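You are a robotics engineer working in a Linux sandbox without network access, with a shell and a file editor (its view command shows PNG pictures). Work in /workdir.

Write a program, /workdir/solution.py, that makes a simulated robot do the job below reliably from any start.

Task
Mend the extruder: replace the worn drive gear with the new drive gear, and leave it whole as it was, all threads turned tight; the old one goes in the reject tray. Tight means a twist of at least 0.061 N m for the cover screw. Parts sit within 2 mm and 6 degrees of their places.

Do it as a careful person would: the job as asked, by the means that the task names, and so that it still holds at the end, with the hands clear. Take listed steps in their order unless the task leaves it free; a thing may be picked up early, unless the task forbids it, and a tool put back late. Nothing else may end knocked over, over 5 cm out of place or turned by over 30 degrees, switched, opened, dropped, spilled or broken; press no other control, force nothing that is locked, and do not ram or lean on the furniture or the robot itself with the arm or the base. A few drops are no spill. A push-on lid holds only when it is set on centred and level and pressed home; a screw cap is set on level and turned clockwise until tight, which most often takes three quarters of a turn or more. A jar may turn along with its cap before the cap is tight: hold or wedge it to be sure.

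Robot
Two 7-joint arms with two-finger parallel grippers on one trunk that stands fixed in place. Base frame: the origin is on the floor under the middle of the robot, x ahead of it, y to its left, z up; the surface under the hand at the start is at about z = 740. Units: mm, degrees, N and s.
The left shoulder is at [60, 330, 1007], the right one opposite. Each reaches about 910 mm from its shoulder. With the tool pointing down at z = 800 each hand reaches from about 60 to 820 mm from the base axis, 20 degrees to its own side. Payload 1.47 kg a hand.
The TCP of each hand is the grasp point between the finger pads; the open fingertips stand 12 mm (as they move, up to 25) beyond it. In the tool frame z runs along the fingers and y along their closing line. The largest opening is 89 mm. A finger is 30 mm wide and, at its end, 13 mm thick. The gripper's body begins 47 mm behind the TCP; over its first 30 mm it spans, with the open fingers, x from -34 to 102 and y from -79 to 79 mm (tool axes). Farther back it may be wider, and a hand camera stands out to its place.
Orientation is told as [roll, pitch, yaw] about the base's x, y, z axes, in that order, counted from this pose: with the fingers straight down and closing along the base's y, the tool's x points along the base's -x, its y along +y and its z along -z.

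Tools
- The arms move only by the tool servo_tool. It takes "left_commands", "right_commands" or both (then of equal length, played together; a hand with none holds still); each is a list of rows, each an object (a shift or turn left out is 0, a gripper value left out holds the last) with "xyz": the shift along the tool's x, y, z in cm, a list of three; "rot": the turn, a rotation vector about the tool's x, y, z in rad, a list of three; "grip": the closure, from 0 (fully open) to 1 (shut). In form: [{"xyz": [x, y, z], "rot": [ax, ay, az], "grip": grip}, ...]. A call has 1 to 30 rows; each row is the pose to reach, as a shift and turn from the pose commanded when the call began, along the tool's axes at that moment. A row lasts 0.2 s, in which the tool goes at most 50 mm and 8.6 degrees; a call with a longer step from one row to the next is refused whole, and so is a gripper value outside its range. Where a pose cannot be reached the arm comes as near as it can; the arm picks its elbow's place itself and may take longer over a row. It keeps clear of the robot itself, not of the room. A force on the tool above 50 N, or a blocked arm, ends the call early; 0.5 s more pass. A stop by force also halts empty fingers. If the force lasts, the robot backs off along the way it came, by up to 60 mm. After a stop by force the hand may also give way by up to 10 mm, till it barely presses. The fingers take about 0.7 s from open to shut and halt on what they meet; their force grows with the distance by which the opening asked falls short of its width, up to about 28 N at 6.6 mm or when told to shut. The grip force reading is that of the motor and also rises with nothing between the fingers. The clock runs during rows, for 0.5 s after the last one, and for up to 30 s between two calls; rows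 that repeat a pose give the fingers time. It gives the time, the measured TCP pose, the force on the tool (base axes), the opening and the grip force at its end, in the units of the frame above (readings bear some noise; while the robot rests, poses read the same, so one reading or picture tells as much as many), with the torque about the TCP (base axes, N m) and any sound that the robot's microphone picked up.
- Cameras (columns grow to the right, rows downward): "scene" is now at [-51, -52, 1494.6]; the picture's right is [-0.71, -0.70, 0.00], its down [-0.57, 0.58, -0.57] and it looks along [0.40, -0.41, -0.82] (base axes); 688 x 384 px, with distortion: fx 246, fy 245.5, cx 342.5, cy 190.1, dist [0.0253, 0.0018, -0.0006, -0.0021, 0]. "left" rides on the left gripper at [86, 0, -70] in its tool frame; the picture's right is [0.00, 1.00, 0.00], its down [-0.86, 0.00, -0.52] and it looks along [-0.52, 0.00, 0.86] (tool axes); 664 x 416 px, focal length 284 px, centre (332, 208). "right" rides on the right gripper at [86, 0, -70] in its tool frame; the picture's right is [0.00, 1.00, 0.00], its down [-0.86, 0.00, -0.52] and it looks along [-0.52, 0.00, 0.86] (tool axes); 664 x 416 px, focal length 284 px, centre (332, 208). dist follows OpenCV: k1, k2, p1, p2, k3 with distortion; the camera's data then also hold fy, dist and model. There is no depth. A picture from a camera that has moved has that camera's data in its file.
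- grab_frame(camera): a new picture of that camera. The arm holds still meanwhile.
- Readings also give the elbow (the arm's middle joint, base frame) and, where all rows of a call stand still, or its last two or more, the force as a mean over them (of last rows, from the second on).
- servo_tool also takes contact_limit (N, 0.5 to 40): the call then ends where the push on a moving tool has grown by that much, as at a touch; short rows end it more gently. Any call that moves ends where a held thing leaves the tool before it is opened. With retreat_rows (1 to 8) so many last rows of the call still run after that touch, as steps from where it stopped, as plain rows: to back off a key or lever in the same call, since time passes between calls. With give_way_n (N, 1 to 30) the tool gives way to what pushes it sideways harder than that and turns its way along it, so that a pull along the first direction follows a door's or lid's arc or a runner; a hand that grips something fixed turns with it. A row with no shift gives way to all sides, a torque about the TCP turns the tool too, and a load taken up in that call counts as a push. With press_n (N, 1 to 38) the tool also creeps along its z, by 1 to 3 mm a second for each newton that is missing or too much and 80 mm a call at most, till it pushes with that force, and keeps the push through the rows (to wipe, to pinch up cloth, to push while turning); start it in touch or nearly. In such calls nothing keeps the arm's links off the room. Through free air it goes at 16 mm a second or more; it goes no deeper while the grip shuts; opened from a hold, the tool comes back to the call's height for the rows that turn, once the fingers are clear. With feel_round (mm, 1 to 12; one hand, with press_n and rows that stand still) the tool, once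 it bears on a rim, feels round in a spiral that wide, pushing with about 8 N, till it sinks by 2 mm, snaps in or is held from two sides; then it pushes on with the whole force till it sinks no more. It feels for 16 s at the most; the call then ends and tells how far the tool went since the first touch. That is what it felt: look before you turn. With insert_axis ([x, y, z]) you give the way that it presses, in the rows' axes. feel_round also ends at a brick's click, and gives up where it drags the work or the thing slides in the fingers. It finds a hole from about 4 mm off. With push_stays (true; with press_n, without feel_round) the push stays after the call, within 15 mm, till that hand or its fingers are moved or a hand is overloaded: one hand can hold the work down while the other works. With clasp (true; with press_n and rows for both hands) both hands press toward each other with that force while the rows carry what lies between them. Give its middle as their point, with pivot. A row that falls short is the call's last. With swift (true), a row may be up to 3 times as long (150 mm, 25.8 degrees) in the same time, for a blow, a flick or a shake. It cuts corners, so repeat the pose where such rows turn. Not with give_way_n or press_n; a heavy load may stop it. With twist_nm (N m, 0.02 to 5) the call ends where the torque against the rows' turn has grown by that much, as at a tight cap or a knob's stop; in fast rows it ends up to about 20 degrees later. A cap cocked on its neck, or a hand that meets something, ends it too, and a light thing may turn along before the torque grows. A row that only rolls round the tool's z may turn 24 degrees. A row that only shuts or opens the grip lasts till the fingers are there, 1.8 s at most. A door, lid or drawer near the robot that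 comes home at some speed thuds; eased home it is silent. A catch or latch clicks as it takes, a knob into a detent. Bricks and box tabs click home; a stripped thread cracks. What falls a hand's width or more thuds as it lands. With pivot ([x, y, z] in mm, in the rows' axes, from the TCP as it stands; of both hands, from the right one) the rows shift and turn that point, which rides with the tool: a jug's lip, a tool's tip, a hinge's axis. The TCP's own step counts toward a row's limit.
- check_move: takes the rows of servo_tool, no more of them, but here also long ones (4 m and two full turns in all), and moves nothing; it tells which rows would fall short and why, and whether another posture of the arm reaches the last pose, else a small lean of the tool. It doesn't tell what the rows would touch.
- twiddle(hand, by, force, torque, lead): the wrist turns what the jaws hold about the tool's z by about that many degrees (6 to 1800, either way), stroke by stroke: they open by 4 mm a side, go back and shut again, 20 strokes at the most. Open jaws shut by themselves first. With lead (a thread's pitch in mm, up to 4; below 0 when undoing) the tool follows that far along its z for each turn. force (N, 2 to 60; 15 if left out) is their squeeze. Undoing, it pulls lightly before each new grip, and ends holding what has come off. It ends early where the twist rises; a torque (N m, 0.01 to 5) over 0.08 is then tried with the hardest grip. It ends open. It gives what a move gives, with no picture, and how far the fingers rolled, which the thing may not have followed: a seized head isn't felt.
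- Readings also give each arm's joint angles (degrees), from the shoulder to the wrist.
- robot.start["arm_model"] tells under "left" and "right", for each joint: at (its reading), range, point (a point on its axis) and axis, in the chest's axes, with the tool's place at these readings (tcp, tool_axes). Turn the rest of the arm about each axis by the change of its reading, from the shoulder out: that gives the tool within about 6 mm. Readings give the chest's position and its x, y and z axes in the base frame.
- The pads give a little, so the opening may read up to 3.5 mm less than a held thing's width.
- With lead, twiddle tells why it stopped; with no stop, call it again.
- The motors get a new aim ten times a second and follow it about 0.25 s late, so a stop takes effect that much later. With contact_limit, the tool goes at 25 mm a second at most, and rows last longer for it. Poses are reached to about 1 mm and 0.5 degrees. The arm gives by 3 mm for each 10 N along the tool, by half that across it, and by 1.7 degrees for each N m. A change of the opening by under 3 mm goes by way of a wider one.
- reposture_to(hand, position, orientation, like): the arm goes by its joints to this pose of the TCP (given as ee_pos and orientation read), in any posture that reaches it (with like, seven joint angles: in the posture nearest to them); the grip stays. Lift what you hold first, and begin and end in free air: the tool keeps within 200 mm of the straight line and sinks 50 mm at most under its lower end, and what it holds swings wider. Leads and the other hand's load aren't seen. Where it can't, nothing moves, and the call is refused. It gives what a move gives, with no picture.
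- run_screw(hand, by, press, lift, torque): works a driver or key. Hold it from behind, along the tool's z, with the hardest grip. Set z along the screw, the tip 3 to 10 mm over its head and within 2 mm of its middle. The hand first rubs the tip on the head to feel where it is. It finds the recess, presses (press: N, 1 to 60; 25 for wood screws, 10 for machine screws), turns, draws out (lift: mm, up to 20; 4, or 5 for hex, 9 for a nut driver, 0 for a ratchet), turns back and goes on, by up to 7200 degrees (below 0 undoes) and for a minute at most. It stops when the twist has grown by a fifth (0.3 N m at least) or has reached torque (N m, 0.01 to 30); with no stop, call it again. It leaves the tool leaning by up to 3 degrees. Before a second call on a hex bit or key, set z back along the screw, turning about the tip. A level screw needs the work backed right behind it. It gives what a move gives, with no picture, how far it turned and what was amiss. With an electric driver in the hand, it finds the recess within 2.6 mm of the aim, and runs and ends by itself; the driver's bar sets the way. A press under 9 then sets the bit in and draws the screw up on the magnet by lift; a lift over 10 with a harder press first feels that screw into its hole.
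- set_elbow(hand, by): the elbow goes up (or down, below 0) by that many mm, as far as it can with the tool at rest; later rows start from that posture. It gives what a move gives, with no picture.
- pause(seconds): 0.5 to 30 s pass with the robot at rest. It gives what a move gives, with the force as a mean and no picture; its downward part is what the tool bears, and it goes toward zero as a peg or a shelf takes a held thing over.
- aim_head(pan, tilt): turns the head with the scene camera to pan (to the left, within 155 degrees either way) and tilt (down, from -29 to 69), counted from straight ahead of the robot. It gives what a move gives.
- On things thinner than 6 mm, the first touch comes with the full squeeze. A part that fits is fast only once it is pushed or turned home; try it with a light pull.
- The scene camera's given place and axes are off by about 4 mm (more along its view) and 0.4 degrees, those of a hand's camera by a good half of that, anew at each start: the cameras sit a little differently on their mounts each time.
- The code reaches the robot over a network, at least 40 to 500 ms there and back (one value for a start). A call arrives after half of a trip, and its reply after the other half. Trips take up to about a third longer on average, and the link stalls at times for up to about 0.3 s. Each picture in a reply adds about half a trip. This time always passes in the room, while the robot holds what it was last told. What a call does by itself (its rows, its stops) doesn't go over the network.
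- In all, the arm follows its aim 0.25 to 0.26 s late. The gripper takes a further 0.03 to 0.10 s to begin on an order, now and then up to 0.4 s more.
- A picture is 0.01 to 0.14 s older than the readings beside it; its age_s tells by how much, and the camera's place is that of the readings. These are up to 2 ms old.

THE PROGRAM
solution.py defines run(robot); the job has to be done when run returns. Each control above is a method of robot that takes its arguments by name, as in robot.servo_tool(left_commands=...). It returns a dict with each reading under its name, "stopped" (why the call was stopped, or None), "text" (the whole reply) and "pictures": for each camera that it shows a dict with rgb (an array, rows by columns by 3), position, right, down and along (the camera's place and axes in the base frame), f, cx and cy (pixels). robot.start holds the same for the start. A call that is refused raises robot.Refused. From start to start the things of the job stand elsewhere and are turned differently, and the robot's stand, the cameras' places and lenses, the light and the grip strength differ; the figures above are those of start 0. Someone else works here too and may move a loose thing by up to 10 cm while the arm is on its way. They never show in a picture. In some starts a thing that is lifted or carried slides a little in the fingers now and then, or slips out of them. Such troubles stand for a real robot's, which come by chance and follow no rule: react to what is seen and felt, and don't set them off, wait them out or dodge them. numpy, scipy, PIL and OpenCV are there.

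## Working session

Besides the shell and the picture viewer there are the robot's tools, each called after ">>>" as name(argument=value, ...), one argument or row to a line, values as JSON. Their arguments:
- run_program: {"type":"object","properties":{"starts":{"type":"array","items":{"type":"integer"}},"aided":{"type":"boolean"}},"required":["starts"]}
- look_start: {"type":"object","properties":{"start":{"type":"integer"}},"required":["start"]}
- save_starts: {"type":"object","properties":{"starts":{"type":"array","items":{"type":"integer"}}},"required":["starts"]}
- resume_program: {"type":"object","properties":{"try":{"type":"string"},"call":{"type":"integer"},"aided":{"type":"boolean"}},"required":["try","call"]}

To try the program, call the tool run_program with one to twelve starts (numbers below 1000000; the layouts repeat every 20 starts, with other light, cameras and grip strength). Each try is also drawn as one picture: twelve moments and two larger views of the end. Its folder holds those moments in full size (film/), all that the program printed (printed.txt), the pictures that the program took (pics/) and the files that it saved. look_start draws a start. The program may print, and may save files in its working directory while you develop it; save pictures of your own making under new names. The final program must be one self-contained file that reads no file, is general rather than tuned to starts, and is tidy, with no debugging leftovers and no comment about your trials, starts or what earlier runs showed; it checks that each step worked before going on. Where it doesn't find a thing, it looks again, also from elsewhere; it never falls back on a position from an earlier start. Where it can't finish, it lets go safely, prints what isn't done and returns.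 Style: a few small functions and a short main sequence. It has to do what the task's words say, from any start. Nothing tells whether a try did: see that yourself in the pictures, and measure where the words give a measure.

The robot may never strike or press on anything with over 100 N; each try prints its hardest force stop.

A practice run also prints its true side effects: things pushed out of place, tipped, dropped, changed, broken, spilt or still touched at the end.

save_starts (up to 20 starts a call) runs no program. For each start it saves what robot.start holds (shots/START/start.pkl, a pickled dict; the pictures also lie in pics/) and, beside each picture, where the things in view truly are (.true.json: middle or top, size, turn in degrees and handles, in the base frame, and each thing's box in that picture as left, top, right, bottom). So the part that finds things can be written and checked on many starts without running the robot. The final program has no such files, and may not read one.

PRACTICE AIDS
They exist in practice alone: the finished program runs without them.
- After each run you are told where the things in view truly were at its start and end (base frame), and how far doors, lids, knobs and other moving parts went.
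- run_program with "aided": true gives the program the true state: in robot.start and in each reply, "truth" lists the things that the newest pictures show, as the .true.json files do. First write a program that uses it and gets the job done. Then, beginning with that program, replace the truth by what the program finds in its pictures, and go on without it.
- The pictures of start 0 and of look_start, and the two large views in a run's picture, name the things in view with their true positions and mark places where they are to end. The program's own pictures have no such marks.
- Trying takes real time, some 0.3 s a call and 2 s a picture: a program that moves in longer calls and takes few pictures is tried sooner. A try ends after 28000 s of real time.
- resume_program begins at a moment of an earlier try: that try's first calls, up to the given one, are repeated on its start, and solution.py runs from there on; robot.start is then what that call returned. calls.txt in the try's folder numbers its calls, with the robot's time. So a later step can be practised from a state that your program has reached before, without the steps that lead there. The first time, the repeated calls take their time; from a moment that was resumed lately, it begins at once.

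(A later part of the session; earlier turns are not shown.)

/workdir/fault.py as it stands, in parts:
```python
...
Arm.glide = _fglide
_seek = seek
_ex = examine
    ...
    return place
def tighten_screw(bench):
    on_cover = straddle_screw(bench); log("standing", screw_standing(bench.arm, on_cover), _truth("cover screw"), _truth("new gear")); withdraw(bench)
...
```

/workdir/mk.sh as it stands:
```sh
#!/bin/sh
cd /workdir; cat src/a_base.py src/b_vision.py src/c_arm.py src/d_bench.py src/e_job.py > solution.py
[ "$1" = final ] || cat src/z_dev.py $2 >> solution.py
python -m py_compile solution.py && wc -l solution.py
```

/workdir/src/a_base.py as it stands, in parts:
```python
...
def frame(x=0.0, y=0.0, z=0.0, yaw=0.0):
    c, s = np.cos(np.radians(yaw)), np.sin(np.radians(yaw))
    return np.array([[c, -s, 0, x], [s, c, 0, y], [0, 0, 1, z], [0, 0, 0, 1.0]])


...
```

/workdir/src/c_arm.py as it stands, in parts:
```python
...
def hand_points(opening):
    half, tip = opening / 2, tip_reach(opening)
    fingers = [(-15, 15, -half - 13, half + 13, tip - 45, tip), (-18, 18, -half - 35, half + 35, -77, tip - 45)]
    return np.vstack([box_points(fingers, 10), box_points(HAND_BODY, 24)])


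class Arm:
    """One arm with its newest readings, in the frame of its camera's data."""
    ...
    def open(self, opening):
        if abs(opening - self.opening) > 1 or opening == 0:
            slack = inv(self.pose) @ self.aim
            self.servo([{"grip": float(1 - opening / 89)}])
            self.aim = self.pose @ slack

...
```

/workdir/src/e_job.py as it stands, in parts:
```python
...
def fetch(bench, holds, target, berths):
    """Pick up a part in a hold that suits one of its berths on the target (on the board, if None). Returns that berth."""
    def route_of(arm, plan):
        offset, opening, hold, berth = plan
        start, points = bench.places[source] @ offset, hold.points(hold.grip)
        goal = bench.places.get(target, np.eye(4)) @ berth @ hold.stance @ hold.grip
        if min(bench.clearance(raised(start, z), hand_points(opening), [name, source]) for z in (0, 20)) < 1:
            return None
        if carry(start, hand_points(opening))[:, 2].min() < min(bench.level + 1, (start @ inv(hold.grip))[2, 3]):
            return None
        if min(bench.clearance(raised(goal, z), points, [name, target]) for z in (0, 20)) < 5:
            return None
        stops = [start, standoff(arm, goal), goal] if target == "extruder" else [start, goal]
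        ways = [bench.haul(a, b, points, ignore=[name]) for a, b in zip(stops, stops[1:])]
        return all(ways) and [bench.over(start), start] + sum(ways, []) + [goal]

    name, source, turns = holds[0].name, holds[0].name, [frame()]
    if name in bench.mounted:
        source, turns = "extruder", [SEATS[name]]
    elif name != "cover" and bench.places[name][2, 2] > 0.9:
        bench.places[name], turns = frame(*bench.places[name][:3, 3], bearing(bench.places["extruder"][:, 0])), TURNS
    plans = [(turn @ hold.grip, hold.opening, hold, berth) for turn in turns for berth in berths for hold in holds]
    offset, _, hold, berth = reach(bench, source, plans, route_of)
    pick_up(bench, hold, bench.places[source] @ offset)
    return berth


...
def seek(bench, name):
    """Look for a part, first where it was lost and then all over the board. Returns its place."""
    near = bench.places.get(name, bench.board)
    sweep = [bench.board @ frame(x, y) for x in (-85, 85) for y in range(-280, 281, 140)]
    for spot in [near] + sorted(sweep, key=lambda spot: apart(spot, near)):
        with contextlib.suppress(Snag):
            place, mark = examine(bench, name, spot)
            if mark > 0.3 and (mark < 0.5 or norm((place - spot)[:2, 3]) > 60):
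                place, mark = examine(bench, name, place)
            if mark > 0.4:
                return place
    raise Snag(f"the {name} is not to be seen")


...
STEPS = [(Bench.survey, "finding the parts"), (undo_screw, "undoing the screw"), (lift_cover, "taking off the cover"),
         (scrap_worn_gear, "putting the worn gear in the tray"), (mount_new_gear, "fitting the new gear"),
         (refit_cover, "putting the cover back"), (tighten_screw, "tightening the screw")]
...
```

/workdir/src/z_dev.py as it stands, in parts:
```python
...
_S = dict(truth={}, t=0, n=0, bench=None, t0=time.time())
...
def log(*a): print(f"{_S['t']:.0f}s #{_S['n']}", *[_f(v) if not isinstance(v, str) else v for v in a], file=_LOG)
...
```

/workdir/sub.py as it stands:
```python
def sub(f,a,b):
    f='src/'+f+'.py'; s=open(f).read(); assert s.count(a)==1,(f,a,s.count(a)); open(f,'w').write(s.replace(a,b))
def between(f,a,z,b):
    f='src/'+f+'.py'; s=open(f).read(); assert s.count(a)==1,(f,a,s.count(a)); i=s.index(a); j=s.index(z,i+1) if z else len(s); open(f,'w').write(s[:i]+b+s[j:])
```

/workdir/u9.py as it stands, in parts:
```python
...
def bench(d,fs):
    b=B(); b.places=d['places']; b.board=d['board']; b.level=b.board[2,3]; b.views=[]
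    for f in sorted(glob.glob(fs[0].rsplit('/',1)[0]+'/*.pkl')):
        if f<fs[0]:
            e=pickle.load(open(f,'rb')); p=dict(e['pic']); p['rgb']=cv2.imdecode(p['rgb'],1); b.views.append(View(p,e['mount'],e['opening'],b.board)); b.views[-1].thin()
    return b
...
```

```bash
cd /workdir && W=150 ./L 031_start20 "^462s #147 SEEK" 9; echo ...; W=150 ./L 031_start20 "^580s #178 SEEK" 9; echo; W=150 ./L 031_start26 "^1[0-9]*s .*===== undo" 22; echo; W=150 ./L 031_start29 "^814s #269 SEEK" 9
```

```text
462s #147 SEEK ok [ 379.2 -216.6 748.7 -0. 2.8] T[380, -216, 755]-19.0/0
462s #147 retrieve_gear worn gear -> None
496s #149 swing -> None left [ 330. 320. 1085. -10. 0.] [ 2. -41. -0. 132. 0. 88. -8.] [ 2. -40. 0. 132. 0. 88. -8.]
502s #151 swing -> None right [ 382.3 -217.7 907.9 154. 30. ] [ -13. -7. 18. 105. 18. 107. -148.] [ -5. -0. 13. 127. 17. 79. -153.]
514s #159 feel -> 0.00 [ 382.3 -217.7 782.7 154. 30. ] [ 383.4 -218.3 782.5 154. 29.9]
515s #160 SNAG the worn gear is not between the fingers
518s #162 let_go -> None
528s #165 swing -> None right [ 336.2 -234.7 907.9 -70.9 30. ] [ 26. -32. 12. 130. -22. 91. 108.] [ 25. -24. 13. 153. -26. 64. 122.]
537s #169 swing -> None right [ 336.2 -234.7 907.9 109.1 15. ] [ 16. -35. -6. 130. 11. 88. -99.] [ 17. -30. -8. 155. 13. 57. -106.]
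...
580s #178 SEEK ok [ 361.9 -275.5 748.9 0.4 10.9] T[360, -274, 755]-52.0/0
580s #178 retrieve_gear worn gear -> None
615s #181 swing -> None right [ 358.4 -265.9 907.9 -76. 38. ] [ 20. -29. 15. 129. -29. 92. 111.] [ 16. -19. 19. 150. -33. 66. 128.]
626s #189 > {'cl': 4} right [359.3, -265.9, 789.2] F [0.1, -0.8, 0.6] w 26.30 el -300 7 (right hand): touch
626s #189 feel -> 7.96 [ 358.4 -265.9 781.2 -76. 38. ] [ 358.8 -266.2 789.2 -76. 37.8]
626s #189 SNAG the fingers have met something over the worn gear
630s #192 let_go -> None
635s #195 swing -> None right [ 360.6 -274.9 907.9 -49.6 15. ] [ 13. -39. 6. 134. -10. 80. 68.] [ 10. -34. 9. 160. -12. 49. 74.]
644s #199 swing -> None right [ 360.6 -274.9 907.9 70.4 30. ] [-19. -42. 5. 139. 33. 83. -90.] [ -14. -35. 6. 162. 42. 54. -104.]

11s #6 ===== undo_screw
17s #7 swing -> None left [ 330. 320. 1085. -10. 0.] [ 2. -41. 0. 132. -0. 88. -8.] [ 1. -41. 0. 132. 0. 88. -8.]
20s #9 swing -> None right [461.7 42.7 908. 42.9 0. ] [43. 4. -0. 92. 0. 83. -0.] [ 41. 18. 2. 104. -1. 58. 1.]
20s #10 track extruder -> 5.78 [460.9 38.5 748. -94.2 0. ] T[461, 42, 787]-94.0/1
28s #13 swing -> None right [460.9 38.5 908. -47.4 40. ] [ 53. 4. 6. 99. -39. 90. 111.] [ 52. 25. 7. 99. -43. 74. 125.]
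28s #14 track extruder -> 5.64 [456.9 42.4 748. -94.2 0. ] T[461, 42, 787]-94.0/1
38s #17 swing -> None right [456.9 42.4 908. 133.2 40. ] [ 33. 4. -6. 99. 39. 90. -111.] [ 24. 25. 5. 99. 39. 72. -122.]
38s #18 track extruder -> 8.38 [464.8 41.8 748. -94.6 0. ] T[461, 42, 787]-94.0/1
44s #21 swing -> None right [464.8 41.8 908. 197.6 0. ] [ 43. 4. -0. 92. 0. 83. -155.] [ 30. 19. 14. 103. -5. 59. -151.]
44s #22 track extruder -> 5.17 [461.7 45.4 748. -94.1 0. ] T[461, 42, 787]-94.0/1
44s #22 calibrate -> None right [-2.11, -1.07, 2.05, 0.33, -0.11, -0.01] [460.7 42. 749. -94.3 0. ] T[461, 42, 787]-94.0/1
51s #24 swing -> None right [ 330. -480. 1085. -30. 0.] [-29. -33. -0. 127. -0. 85. 1.] [-28. -33. -0. 127. -0. 86. 1.]
55s #26 swing -> None left [460.7 42. 909. -35.7 0. ] [36. 3. -0. 94. 0. 83. -0.] [ 26. 8. 10. 118. -2. 54. 1.]
55s #27 track extruder -> 2.79 [461.6 44.5 749. -94.5 0. ] T[461, 42, 787]-94.0/1
64s #31 swing -> None left [461.6 44.5 909. 234.6 40. ] [ 24. 4. -7. 99. 38. 91. -112.] [ 23. 16. -4. 112. 42. 72. -127.]
64s #32 track extruder -> 3.82 [462.4 41. 749. -94.2 0. ] T[461, 42, 787]-94.0/1
73s #35 swing -> None left [462.4 41. 909. 54.3 40. ] [ 47. 4. 7. 99. -38. 91. 112.] [ 46. 17. 6. 110. -42. 72. 127.]
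73s #36 track extruder -> 3.47 [459.9 43.4 749. -94.3 0. ] T[461, 42, 787]-94.0/1
80s #39 swing -> None left [459.9 43.4 909. 119.4 0. ] [ 36. 3. -0. 94. 0. 83. 155.] [ 35. 8. 1. 118. 0. 54. 155.]
80s #40 track extruder -> 2.82 [459.8 40.6 749. -94.2 0. ] T[461, 42, 787]-94.0/1
80s #40 calibrate -> None left [0.62, -0.05, -2.84, 0.07, 0.39, 0.13] [461.2 42.2 749.1 -94.3 0. ] T[461, 42, 787]-94.0/1
89s #44 swing -> None left [482.1 40.6 909.1 -4.3 0. ] [ 82. 7. -51. 92. 5. 83. 26.] [ 77. 16. -46. 112. 14. 57. 20.]

814s #269 SEEK ok [466.8 324.7 746.5 -0. 2.8] T[467, 325, 755]-31.0/0
814s #269 retrieve_gear new gear -> None
826s #272 swing -> None left [475.8 319.9 907.9 150.8 45. ] [ 54. 11. -49. 92. -11. 121. 151.] [ 43. 35. -42. 93. 1. 100. 148.]
836s #279 feel -> 0.00 [475.8 319.9 780.2 150.8 45. ] [475.1 319.5 781.8 150.8 45. ]
842s #282 pick_up new gear -> None [-0. -9.6 34.1 90. 45. ] -0.40
844s #283 SNAG the new gear is not between the fingers
844s #284 > {} left [476, 322, 884.2] F [0.5, -0.2, 1] w 0.30 el 218 2 (left hand): the held thing left the tool
844s #284 SNAG the left arm was stopped: 2 (left hand): the held thing left the tool
847s #286 let_go -> None
```

```bash
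cd /workdir && W=190 ./L 031_start26 "^89s #44" 24; W=150 ./L 031_start29 "^990s #366 SEEK" 20 | tail -12
```

```text
89s #44 swing -> None left [482.1 40.6 909.1 -4.3 0. ] [ 82. 7. -51. 92. 5. 83. 26.] [ 77. 16. -46. 112. 14. 57. 20.]
89s #45 track extruder -> 0.55 [461.7 42.1 749.1 -94.4 0. ] T[461, 42, 787]-94.0/1
93s #49 track extruder -> 1.21 [461.4 42.9 749.1 -94.1 0. ] T[461, 42, 787]-94.0/1
99s #52 > {'cl': 2.5} left [482.1, 39.6, 855.5] F [-0.5, 0.7, 0.8] w 17.70 el 200 12 (left hand): touch
99s #52 feel -> 3.35 [482.6 40.5 851.9 -4.4 0. ] [481.9 40. 855.2 -4.3 -0.1]
173s #54 > twiddle {'by': -1800} left [481.8, 39.5, 859.8] F [0.5, 0.4, -0.9] w 13.60 rolled -1060.0 el 191 
174s #55 > twiddle {'by': -1800} left [481.8, 39.3, 861.5] F [-0.2, 0.7, -0.5] w 0.00 rolled 0.0 el 192 the grip shut on nothing
174s #55 SNAG the screw has not come loose: the grip shut on nothing
177s #57 let_go -> None
185s #60 swing -> None left [482.6 40.5 909.1 -4.4 0. ] [ 82. 7. -51. 92. 5. 83. 26.] [ 78. 16. -46. 112. 14. 57. 20.]
185s #61 track extruder -> 0.64 [462.1 42.3 749.1 -94.2 0. ] T[462, 43, 787]-94.0/1
190s #65 track extruder -> 2.25 [461. 43.3 749.1 -93.6 0. ] T[462, 43, 787]-94.0/1
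198s #70 > {'cl': 2.5} left [483, 41, 855.5] F [-0.6, 0.6, -0.5] w 17.30 el 203 10 (left hand): touch
198s #70 feel -> 3.43 [483.1 40.7 851.9 -4.2 0. ] [482.7 41.4 855.3 -3.8 0.2]
203s #73 > {'cl': 2.5} left [483.4, 41, 861.8] F [-0.3, 0.5, 0] w 0.10 el 203 12 (left hand): touch
203s #73 feel -> 4.80 [482.4 41.7 856.8 -3.8 0.2] [483.1 41.4 861.6 -3.8 0.2]
206s #75 screw_standing -> 2.30
281s #77 > twiddle {'by': -1800} left [482.5, 41.2, 861.6] F [-0.3, -0.3, 0.2] w 14.30 rolled -1060.0 el 238 
297s #78 > twiddle {'by': -1800} left [484.1, 41.1, 866.4] F [-0.1, -0.8, -0.3] w 7.20 rolled -160.0 el 242 it has come off its thread and is still held
298s #79 > {'cl': 2} left [482.9, 40.4, 863.7] F [-0.1, 0, -0.5] w 7.20 el 242 6 (left hand): touch
298s #79 feel -> 5.30 [483.8 41.5 858.2 125.7 -0.5] [482.6 40.8 863.5 125.7 -0.6]
302s #82 ===== lift_cover
310s #85 swing -> None left [468.1 41.8 909.1 -4.2 0. ] [35. 4. -0. 92. 0. 83. 31.] [ 42. 9. -7. 116. 2. 56. 30.]
310s #86 track extruder -> 1.40 [462.8 42.6 749.1 -93.6 0. ] T[462, 43, 787]-94.0/1
1030s #388 line_up -> [542.2 51.6 846. 20.7 -0.5]
1034s #389 > {'cl': 3} left [542.1, 52.5, 846.5] F [0.7, -1.3, 0.3] w 41.90 el 259 13 (left hand): touch
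1034s #389 feel -> 3.83 [542.2 51.6 842.5 20.7 -0.5] [542.2 52. 846.4 20.6 -0.5]
1036s #390 > {'press_n': 7} left [542.8, 51.8, 846.4] F [-0.1, 0.4, 5] w 41.90 el 262 
1036s #390 seat_load -> 0.23
1041s #394 ===== tighten_screw
1046s #396 swing -> None left [ 330. 320. 1085. -10. 0.] [ 2. -41. 0. 132. -0. 88. -8.] [ 2. -40. -0. 132. -0. 88. -8.]
1051s #398 swing -> None right [556.8 57. 907.9 20.6 0. ] [38. 4. 0. 92. -0. 83. 17.] [30. 35. 12. 79. -7. 66. 21.]
1051s #399 track extruder -> 0.72 [537.4 49.5 747.9 -69.8 0. ] T[537, 50, 786]-69.0/0
1055s #403 track extruder -> 0.98 [537.1 50. 747.9 -69.4 0. ] T[537, 50, 786]-69.0/0
1063s #408 > {'cl': 2.5} right [557.9, 57.7, 861.4] F [0.6, -0.8, 1.1] w 18.50 el -214 7 (right hand): touch
1063s #408 feel -> 10.48 [557.1 56.7 850.7 20.2 0. ] [558.4 57.4 861.2 20. 0.1]
```

```bash
cd /workdir && cat > ed.py <<'EOF'
from sub import *
sub('e_job','''            if mark > 0.4:
''','''            if mark > 0.35:
''')
EOF
python ed.py; ./mk.sh dev; du -sh runs; df -h /workdir | tail -1
```

```text
1494 solution.py
1.9G	runs
/dev/vda        252G  3.4G   78G   5% /
```

>>> run_program(
  starts=[46,47,48,50,51,52,53,54,55,56,57,58],
  aided=true,
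)

```text
start 46: the program ran to its end; ended at 687 s after 197 calls; force stops 0; side effects: none; picture: runs/032_start46/film.png
truly, at the start (base frame, mm): extruder middle [461.0, 42.0, 787.0], turned -94.0 degrees; extruder cover middle [462.0, 42.0, 825.0], turned -94.0 degrees; new drive gear middle [339.0, 104.0, 755.0], turned -58.0 degrees; cover screw middle [482.0, 40.0, 824.0], turned -94.0 degrees; reject top [469.0, -83.0, 752.0], turned 1.0 degrees; hex screwdriver middle [373.0, -257.0, 809.0], turned -92.0 degrees; reject tray middle [469.0, -83.0, 759.0], turned 1.0 degrees; extruder kit board middle [438.0, -69.0, 770.0], turned -92.0 degrees; extruder leaflet middle [785.0, -86.0, 873.0], turned -77.0 degrees
truly, at the end (base frame, mm): extruder middle [463.0, 43.0, 787.0], turned -94.0 degrees; extruder cover middle [464.0, 43.0, 825.0], turned -94.0 degrees; cover screw middle [484.0, 41.0, 824.0], turned 48.0 degrees; worn drive gear middle [468.0, -83.0, 759.0], turned -94.0 degrees; reject top [469.0, -83.0, 752.0], turned 1.0 degrees; reject tray middle [469.0, -83.0, 759.0], turned 1.0 degrees; extruder kit board middle [438.0, -69.0, 770.0], turned -92.0 degrees; hex screwdriver middle [373.0, -257.0, 809.0], turned -92.0 degrees; extruder leaflet middle [785.0, -86.0, 873.0], turned -77.0 degrees

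start 47: the program ran to its end; ended at 709 s after 213 calls; force stops 0; side effects: none; picture: runs/032_start47/film.png
truly, at the start (base frame, mm): extruder middle [327.0, 82.0, 786.0], turned -94.0 degrees; extruder cover middle [328.0, 82.0, 824.0], turned -94.0 degrees; new drive gear middle [306.0, 369.0, 755.0], turned 15.0 degrees; cover screw middle [348.0, 81.0, 823.0], turned -94.0 degrees; reject top [455.0, 199.0, 752.0], turned 74.0 degrees; hex screwdriver middle [335.0, -21.0, 809.0], turned -91.0 degrees; reject tray middle [455.0, 199.0, 759.0], turned 74.0 degrees; extruder kit board middle [399.0, 168.0, 770.0], turned -91.0 degrees; extruder leaflet middle [717.0, 169.0, 873.0], turned -99.0 degrees
truly, at the end (base frame, mm): extruder middle [328.0, 82.0, 786.0], turned -94.0 degrees; extruder cover middle [329.0, 82.0, 824.0], turned -95.0 degrees; cover screw middle [349.0, 80.0, 823.0], turned 47.0 degrees; worn drive gear middle [455.0, 201.0, 759.0], turned -134.0 degrees; reject top [455.0, 199.0, 752.0], turned 74.0 degrees; hex screwdriver middle [335.0, -21.0, 809.0], turned -91.0 degrees; extruder kit board middle [399.0, 168.0, 770.0], turned -91.0 degrees; reject tray middle [455.0, 199.0, 759.0], turned 74.0 degrees; extruder leaflet middle [717.0, 169.0, 873.0], turned -99.0 degrees

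start 48: the program ran to its end; ended at 658 s after 189 calls; force stops 0; side effects: none; picture: runs/032_start48/film.png
truly, at the start (base frame, mm): extruder middle [601.0, 94.0, 786.0], turned -111.0 degrees; extruder cover middle [602.0, 93.0, 824.0], turned -111.0 degrees; new drive gear middle [385.0, 208.0, 755.0], turned -126.0 degrees; cover screw middle [621.0, 86.0, 823.0], turned -111.0 degrees; reject top [457.0, -20.0, 752.0], turned 155.0 degrees; hex screwdriver middle [482.0, -147.0, 809.0], turned -90.0 degrees; reject tray middle [457.0, -20.0, 759.0], turned 155.0 degrees; extruder kit board middle [543.0, 43.0, 770.0], turned -90.0 degrees
truly, at the end (base frame, mm): extruder middle [602.0, 94.0, 786.0], turned -111.0 degrees; extruder cover middle [603.0, 93.0, 824.0], turned -111.0 degrees; cover screw middle [621.0, 87.0, 823.0], turned 48.0 degrees; worn drive gear middle [457.0, -19.0, 759.0], turned -112.0 degrees; reject top [457.0, -20.0, 752.0], turned 155.0 degrees; extruder kit board middle [543.0, 43.0, 770.0], turned -90.0 degrees; reject tray middle [457.0, -20.0, 759.0], turned 155.0 degrees; extruder leaflet middle [879.0, -11.0, 873.0], turned -102.0 degrees; hex screwdriver middle [482.0, -147.0, 809.0], turned -90.0 degrees

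start 50: the program ran to its end; ended at 650 s after 201 calls; force stops 0; side effects: none; picture: runs/032_start50/film.png
truly, at the start (base frame, mm): extruder middle [490.0, 153.0, 786.0], turned -94.0 degrees; extruder cover middle [491.0, 153.0, 824.0], turned -94.0 degrees; new drive gear middle [503.0, 63.0, 755.0], turned 82.0 degrees; cover screw middle [511.0, 151.0, 823.0], turned -94.0 degrees; reject top [540.0, -89.0, 752.0], turned -90.0 degrees; hex screwdriver middle [400.0, -80.0, 809.0], turned -90.0 degrees; reject tray middle [540.0, -89.0, 759.0], turned -90.0 degrees; extruder kit board middle [458.0, 110.0, 770.0], turned -90.0 degrees
truly, at the end (base frame, mm): extruder middle [491.0, 153.0, 786.0], turned -94.0 degrees; extruder cover middle [493.0, 153.0, 824.0], turned -94.0 degrees; cover screw middle [512.0, 151.0, 823.0], turned -118.0 degrees; worn drive gear middle [544.0, -88.0, 759.0], turned -25.0 degrees; reject top [540.0, -89.0, 752.0], turned -90.0 degrees; extruder kit board middle [458.0, 110.0, 770.0], turned -90.0 degrees; hex screwdriver middle [400.0, -80.0, 809.0], turned -90.0 degrees; reject tray middle [540.0, -89.0, 759.0], turned -90.0 degrees; extruder leaflet middle [765.0, 23.0, 873.0], turned -84.0 degrees
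snags 1

start 51: the program ran to its end; ended at 697 s after 196 calls; force stops 0; side effects: none; picture: runs/032_start51/film.png
truly, at the start (base frame, mm): extruder middle [503.0, 29.0, 786.0], turned -39.0 degrees; extruder cover middle [504.0, 30.0, 824.0], turned -39.0 degrees; new drive gear middle [400.0, 52.0, 755.0], turned 56.0 degrees; cover screw middle [516.0, 46.0, 823.0], turned -39.0 degrees; reject top [532.0, -181.0, 752.0], turned -91.0 degrees; hex screwdriver middle [393.0, -168.0, 809.0], turned -91.0 degrees; extruder kit board middle [456.0, 21.0, 770.0], turned -91.0 degrees; extruder leaflet middle [769.0, 68.0, 873.0], turned -95.0 degrees; reject tray middle [532.0, -181.0, 759.0], turned -91.0 degrees
truly, at the end (base frame, mm): extruder middle [503.0, 30.0, 786.0], turned -39.0 degrees; extruder cover middle [504.0, 31.0, 824.0], turned -39.0 degrees; cover screw middle [516.0, 47.0, 823.0], turned 104.0 degrees; worn drive gear middle [532.0, -182.0, 759.0], turned -79.0 degrees; reject top [532.0, -181.0, 752.0], turned -91.0 degrees; extruder kit board middle [456.0, 21.0, 770.0], turned -91.0 degrees; hex screwdriver middle [393.0, -168.0, 809.0], turned -91.0 degrees; extruder leaflet middle [769.0, 68.0, 873.0], turned -95.0 degrees; reject tray middle [532.0, -181.0, 759.0], turned -91.0 degrees

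start 52: the program ran to its end; ended at 677 s after 190 calls; force stops 0; side effects: none; picture: runs/032_start52/film.png
truly, at the start (base frame, mm): extruder middle [468.0, 53.0, 786.0], turned -97.0 degrees; extruder cover middle [469.0, 53.0, 824.0], turned -97.0 degrees; new drive gear middle [522.0, 368.0, 755.0], turned 154.0 degrees; cover screw middle [489.0, 51.0, 823.0], turned -97.0 degrees; reject top [586.0, -72.0, 752.0], turned -91.0 degrees; hex screwdriver middle [446.0, -59.0, 809.0], turned -91.0 degrees; extruder kit board middle [510.0, 129.0, 770.0], turned -91.0 degrees; reject tray middle [586.0, -72.0, 759.0], turned -91.0 degrees
truly, at the end (base frame, mm): extruder middle [469.0, 54.0, 786.0], turned -96.0 degrees; extruder cover middle [470.0, 54.0, 824.0], turned -97.0 degrees; cover screw middle [490.0, 51.0, 823.0], turned 47.0 degrees; worn drive gear middle [586.0, -73.0, 759.0], turned -96.0 degrees; reject top [586.0, -72.0, 752.0], turned -91.0 degrees; hex screwdriver middle [446.0, -59.0, 809.0], turned -91.0 degrees; extruder kit board middle [510.0, 129.0, 770.0], turned -91.0 degrees; reject tray middle [586.0, -72.0, 759.0], turned -91.0 degrees; extruder leaflet middle [826.0, 109.0, 873.0], turned -82.0 degrees

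start 53: the program ran to its end; ended at 674 s after 178 calls; force stops 0; side effects: none; picture: runs/032_start53/film.png
truly, at the start (base frame, mm): extruder middle [519.0, 207.0, 786.0], turned -101.0 degrees; extruder cover middle [521.0, 207.0, 824.0], turned -101.0 degrees; new drive gear middle [382.0, 348.0, 755.0], turned -143.0 degrees; cover screw middle [540.0, 203.0, 823.0], turned -101.0 degrees; reject top [569.0, -68.0, 752.0], turned -92.0 degrees; hex screwdriver middle [429.0, -54.0, 809.0], turned -92.0 degrees; reject tray middle [569.0, -68.0, 759.0], turned -92.0 degrees; extruder leaflet middle [799.0, -23.0, 873.0], turned -93.0 degrees; extruder kit board middle [494.0, 134.0, 770.0], turned -92.0 degrees
truly, at the end (base frame, mm): extruder middle [521.0, 206.0, 786.0], turned -101.0 degrees; extruder cover middle [523.0, 206.0, 824.0], turned -102.0 degrees; cover screw middle [542.0, 202.0, 823.0], turned 39.0 degrees; worn drive gear middle [569.0, -67.0, 759.0], turned -21.0 degrees; reject top [569.0, -68.0, 752.0], turned -92.0 degrees; extruder kit board middle [494.0, 134.0, 770.0], turned -92.0 degrees; hex screwdriver middle [429.0, -54.0, 809.0], turned -92.0 degrees; reject tray middle [569.0, -68.0, 759.0], turned -92.0 degrees; extruder leaflet middle [799.0, -23.0, 873.0], turned -93.0 degrees
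snags 1

start 54: the program ran to its end; ended at 613 s after 181 calls; force stops 0; side effects: none; picture: runs/032_start54/film.png
truly, at the start (base frame, mm): extruder middle [428.0, -61.0, 786.0], turned -78.0 degrees; extruder cover middle [430.0, -61.0, 824.0], turned -78.0 degrees; new drive gear middle [326.0, 115.0, 755.0], turned 67.0 degrees; cover screw middle [449.0, -57.0, 823.0], turned -78.0 degrees; reject top [269.0, -127.0, 752.0], turned 24.0 degrees; hex screwdriver middle [329.0, -299.0, 809.0], turned -89.0 degrees; extruder kit board middle [385.0, -108.0, 770.0], turned -89.0 degrees; reject tray middle [269.0, -127.0, 759.0], turned 24.0 degrees; extruder leaflet middle [733.0, -169.0, 873.0], turned -84.0 degrees
truly, at the end (base frame, mm): extruder middle [430.0, -61.0, 786.0], turned -78.0 degrees; extruder cover middle [431.0, -60.0, 824.0], turned -78.0 degrees; new drive gear middle [430.0, -61.0, 812.0], turned 146.0 degrees; cover screw middle [450.0, -57.0, 823.0], turned -91.0 degrees; worn drive gear middle [269.0, -126.0, 759.0], turned -118.0 degrees; reject top [269.0, -127.0, 752.0], turned 24.0 degrees; extruder kit board middle [385.0, -108.0, 770.0], turned -89.0 degrees; reject tray middle [269.0, -127.0, 759.0], turned 24.0 degrees; hex screwdriver middle [329.0, -299.0, 809.0], turned -89.0 degrees; extruder leaflet middle [733.0, -169.0, 873.0], turned -84.0 degrees

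start 55: the program ran to its end; ended at 754 s after 240 calls; force stops 0; side effects: none; picture: runs/032_start55/film.png
truly, at the start (base frame, mm): extruder middle [467.0, 70.0, 786.0], turned -65.0 degrees; extruder cover middle [468.0, 70.0, 824.0], turned -65.0 degrees; new drive gear middle [462.0, -67.0, 755.0], turned 133.0 degrees; cover screw middle [486.0, 79.0, 823.0], turned -65.0 degrees; reject top [380.0, -77.0, 752.0], turned -125.0 degrees; hex screwdriver middle [382.0, -212.0, 809.0], turned -89.0 degrees; reject tray middle [380.0, -77.0, 759.0], turned -125.0 degrees; extruder kit board middle [438.0, -21.0, 770.0], turned -89.0 degrees
truly, at the end (base frame, mm): extruder middle [468.0, 70.0, 786.0], turned -65.0 degrees; extruder cover middle [470.0, 71.0, 824.0], turned -65.0 degrees; new drive gear middle [468.0, 70.0, 812.0], turned 132.0 degrees; cover screw middle [487.0, 79.0, 823.0], turned -70.0 degrees; worn drive gear middle [382.0, -80.0, 760.0], turned -65.0 degrees; reject top [380.0, -77.0, 752.0], turned -125.0 degrees; extruder kit board middle [438.0, -21.0, 770.0], turned -89.0 degrees; reject tray middle [380.0, -77.0, 759.0], turned -125.0 degrees; hex screwdriver middle [382.0, -212.0, 809.0], turned -89.0 degrees; extruder leaflet middle [777.0, -48.0, 873.0], turned -98.0 degrees
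snags 3

start 56: the program ran to its end; ended at 643 s after 182 calls; force stops 0; side effects: none; picture: runs/032_start56/film.png
truly, at the start (base frame, mm): extruder middle [548.0, -15.0, 786.0], turned -139.0 degrees; extruder cover middle [549.0, -16.0, 824.0], turned -139.0 degrees; new drive gear middle [409.0, 66.0, 755.0], turned -66.0 degrees; cover screw middle [562.0, -31.0, 823.0], turned -139.0 degrees; reject top [442.0, -199.0, 752.0], turned -83.0 degrees; hex screwdriver middle [430.0, -291.0, 809.0], turned -92.0 degrees; reject tray middle [442.0, -199.0, 759.0], turned -83.0 degrees; extruder kit board middle [497.0, -103.0, 770.0], turned -92.0 degrees
truly, at the end (base frame, mm): extruder middle [549.0, -16.0, 786.0], turned -139.0 degrees; extruder cover middle [550.0, -17.0, 824.0], turned -139.0 degrees; new drive gear middle [549.0, -16.0, 812.0], turned -65.0 degrees; cover screw middle [562.0, -32.0, 823.0], turned -26.0 degrees; worn drive gear middle [442.0, -200.0, 759.0], turned -139.0 degrees; reject top [442.0, -199.0, 752.0], turned -83.0 degrees; extruder kit board middle [497.0, -103.0, 770.0], turned -92.0 degrees; reject tray middle [442.0, -199.0, 759.0], turned -83.0 degrees; extruder leaflet middle [834.0, -144.0, 873.0], turned -85.0 degrees; hex screwdriver middle [430.0, -291.0, 809.0], turned -92.0 degrees

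start 57: the program ran to its end; ended at 632 s after 196 calls; force stops 0; side effects: none; picture: runs/032_start57/film.png
truly, at the start (base frame, mm): extruder middle [466.0, 107.0, 786.0], turned -76.0 degrees; extruder cover middle [467.0, 107.0, 824.0], turned -76.0 degrees; new drive gear middle [446.0, 259.0, 755.0], turned -109.0 degrees; cover screw middle [486.0, 112.0, 823.0], turned -76.0 degrees; reject top [401.0, -42.0, 752.0], turned 78.0 degrees; hex screwdriver middle [372.0, -158.0, 809.0], turned -91.0 degrees; reject tray middle [401.0, -42.0, 759.0], turned 78.0 degrees; extruder kit board middle [434.0, 31.0, 770.0], turned -91.0 degrees
truly, at the end (base frame, mm): extruder middle [466.0, 107.0, 786.0], turned -76.0 degrees; extruder cover middle [468.0, 107.0, 824.0], turned -75.0 degrees; cover screw middle [487.0, 112.0, 823.0], turned -68.0 degrees; worn drive gear middle [401.0, -42.0, 759.0], turned -75.0 degrees; reject top [401.0, -42.0, 752.0], turned 78.0 degrees; extruder kit board middle [434.0, 31.0, 770.0], turned -91.0 degrees; reject tray middle [401.0, -42.0, 759.0], turned 78.0 degrees; hex screwdriver middle [372.0, -158.0, 809.0], turned -91.0 degrees; extruder leaflet middle [757.0, -165.0, 873.0], turned -84.0 degrees

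start 58: the program ran to its end; ended at 639 s after 187 calls; force stops 0; side effects: none; picture: runs/032_start58/film.png
truly, at the start (base frame, mm): extruder middle [435.0, 61.0, 786.0], turned -84.0 degrees; extruder cover middle [437.0, 61.0, 824.0], turned -84.0 degrees; new drive gear middle [414.0, 166.0, 755.0], turned -91.0 degrees; cover screw middle [456.0, 64.0, 823.0], turned -84.0 degrees; reject top [539.0, -144.0, 752.0], turned -87.0 degrees; hex screwdriver middle [398.0, -141.0, 809.0], turned -87.0 degrees; reject tray middle [539.0, -144.0, 759.0], turned -87.0 degrees; extruder kit board middle [448.0, 52.0, 770.0], turned -87.0 degrees; extruder leaflet middle [758.0, 138.0, 873.0], turned -94.0 degrees
truly, at the end (base frame, mm): extruder middle [436.0, 62.0, 786.0], turned -85.0 degrees; extruder cover middle [438.0, 61.0, 824.0], turned -84.0 degrees; new drive gear middle [436.0, 62.0, 812.0], turned -51.0 degrees; cover screw middle [457.0, 64.0, 823.0], turned -58.0 degrees; worn drive gear middle [541.0, -144.0, 759.0], turned -85.0 degrees; reject top [539.0, -144.0, 752.0], turned -87.0 degrees; extruder kit board middle [448.0, 52.0, 770.0], turned -87.0 degrees; hex screwdriver middle [398.0, -141.0, 809.0], turned -87.0 degrees; reject tray middle [539.0, -144.0, 759.0], turned -87.0 degrees; extruder leaflet middle [758.0, 138.0, 873.0], turned -94.0 degrees
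```

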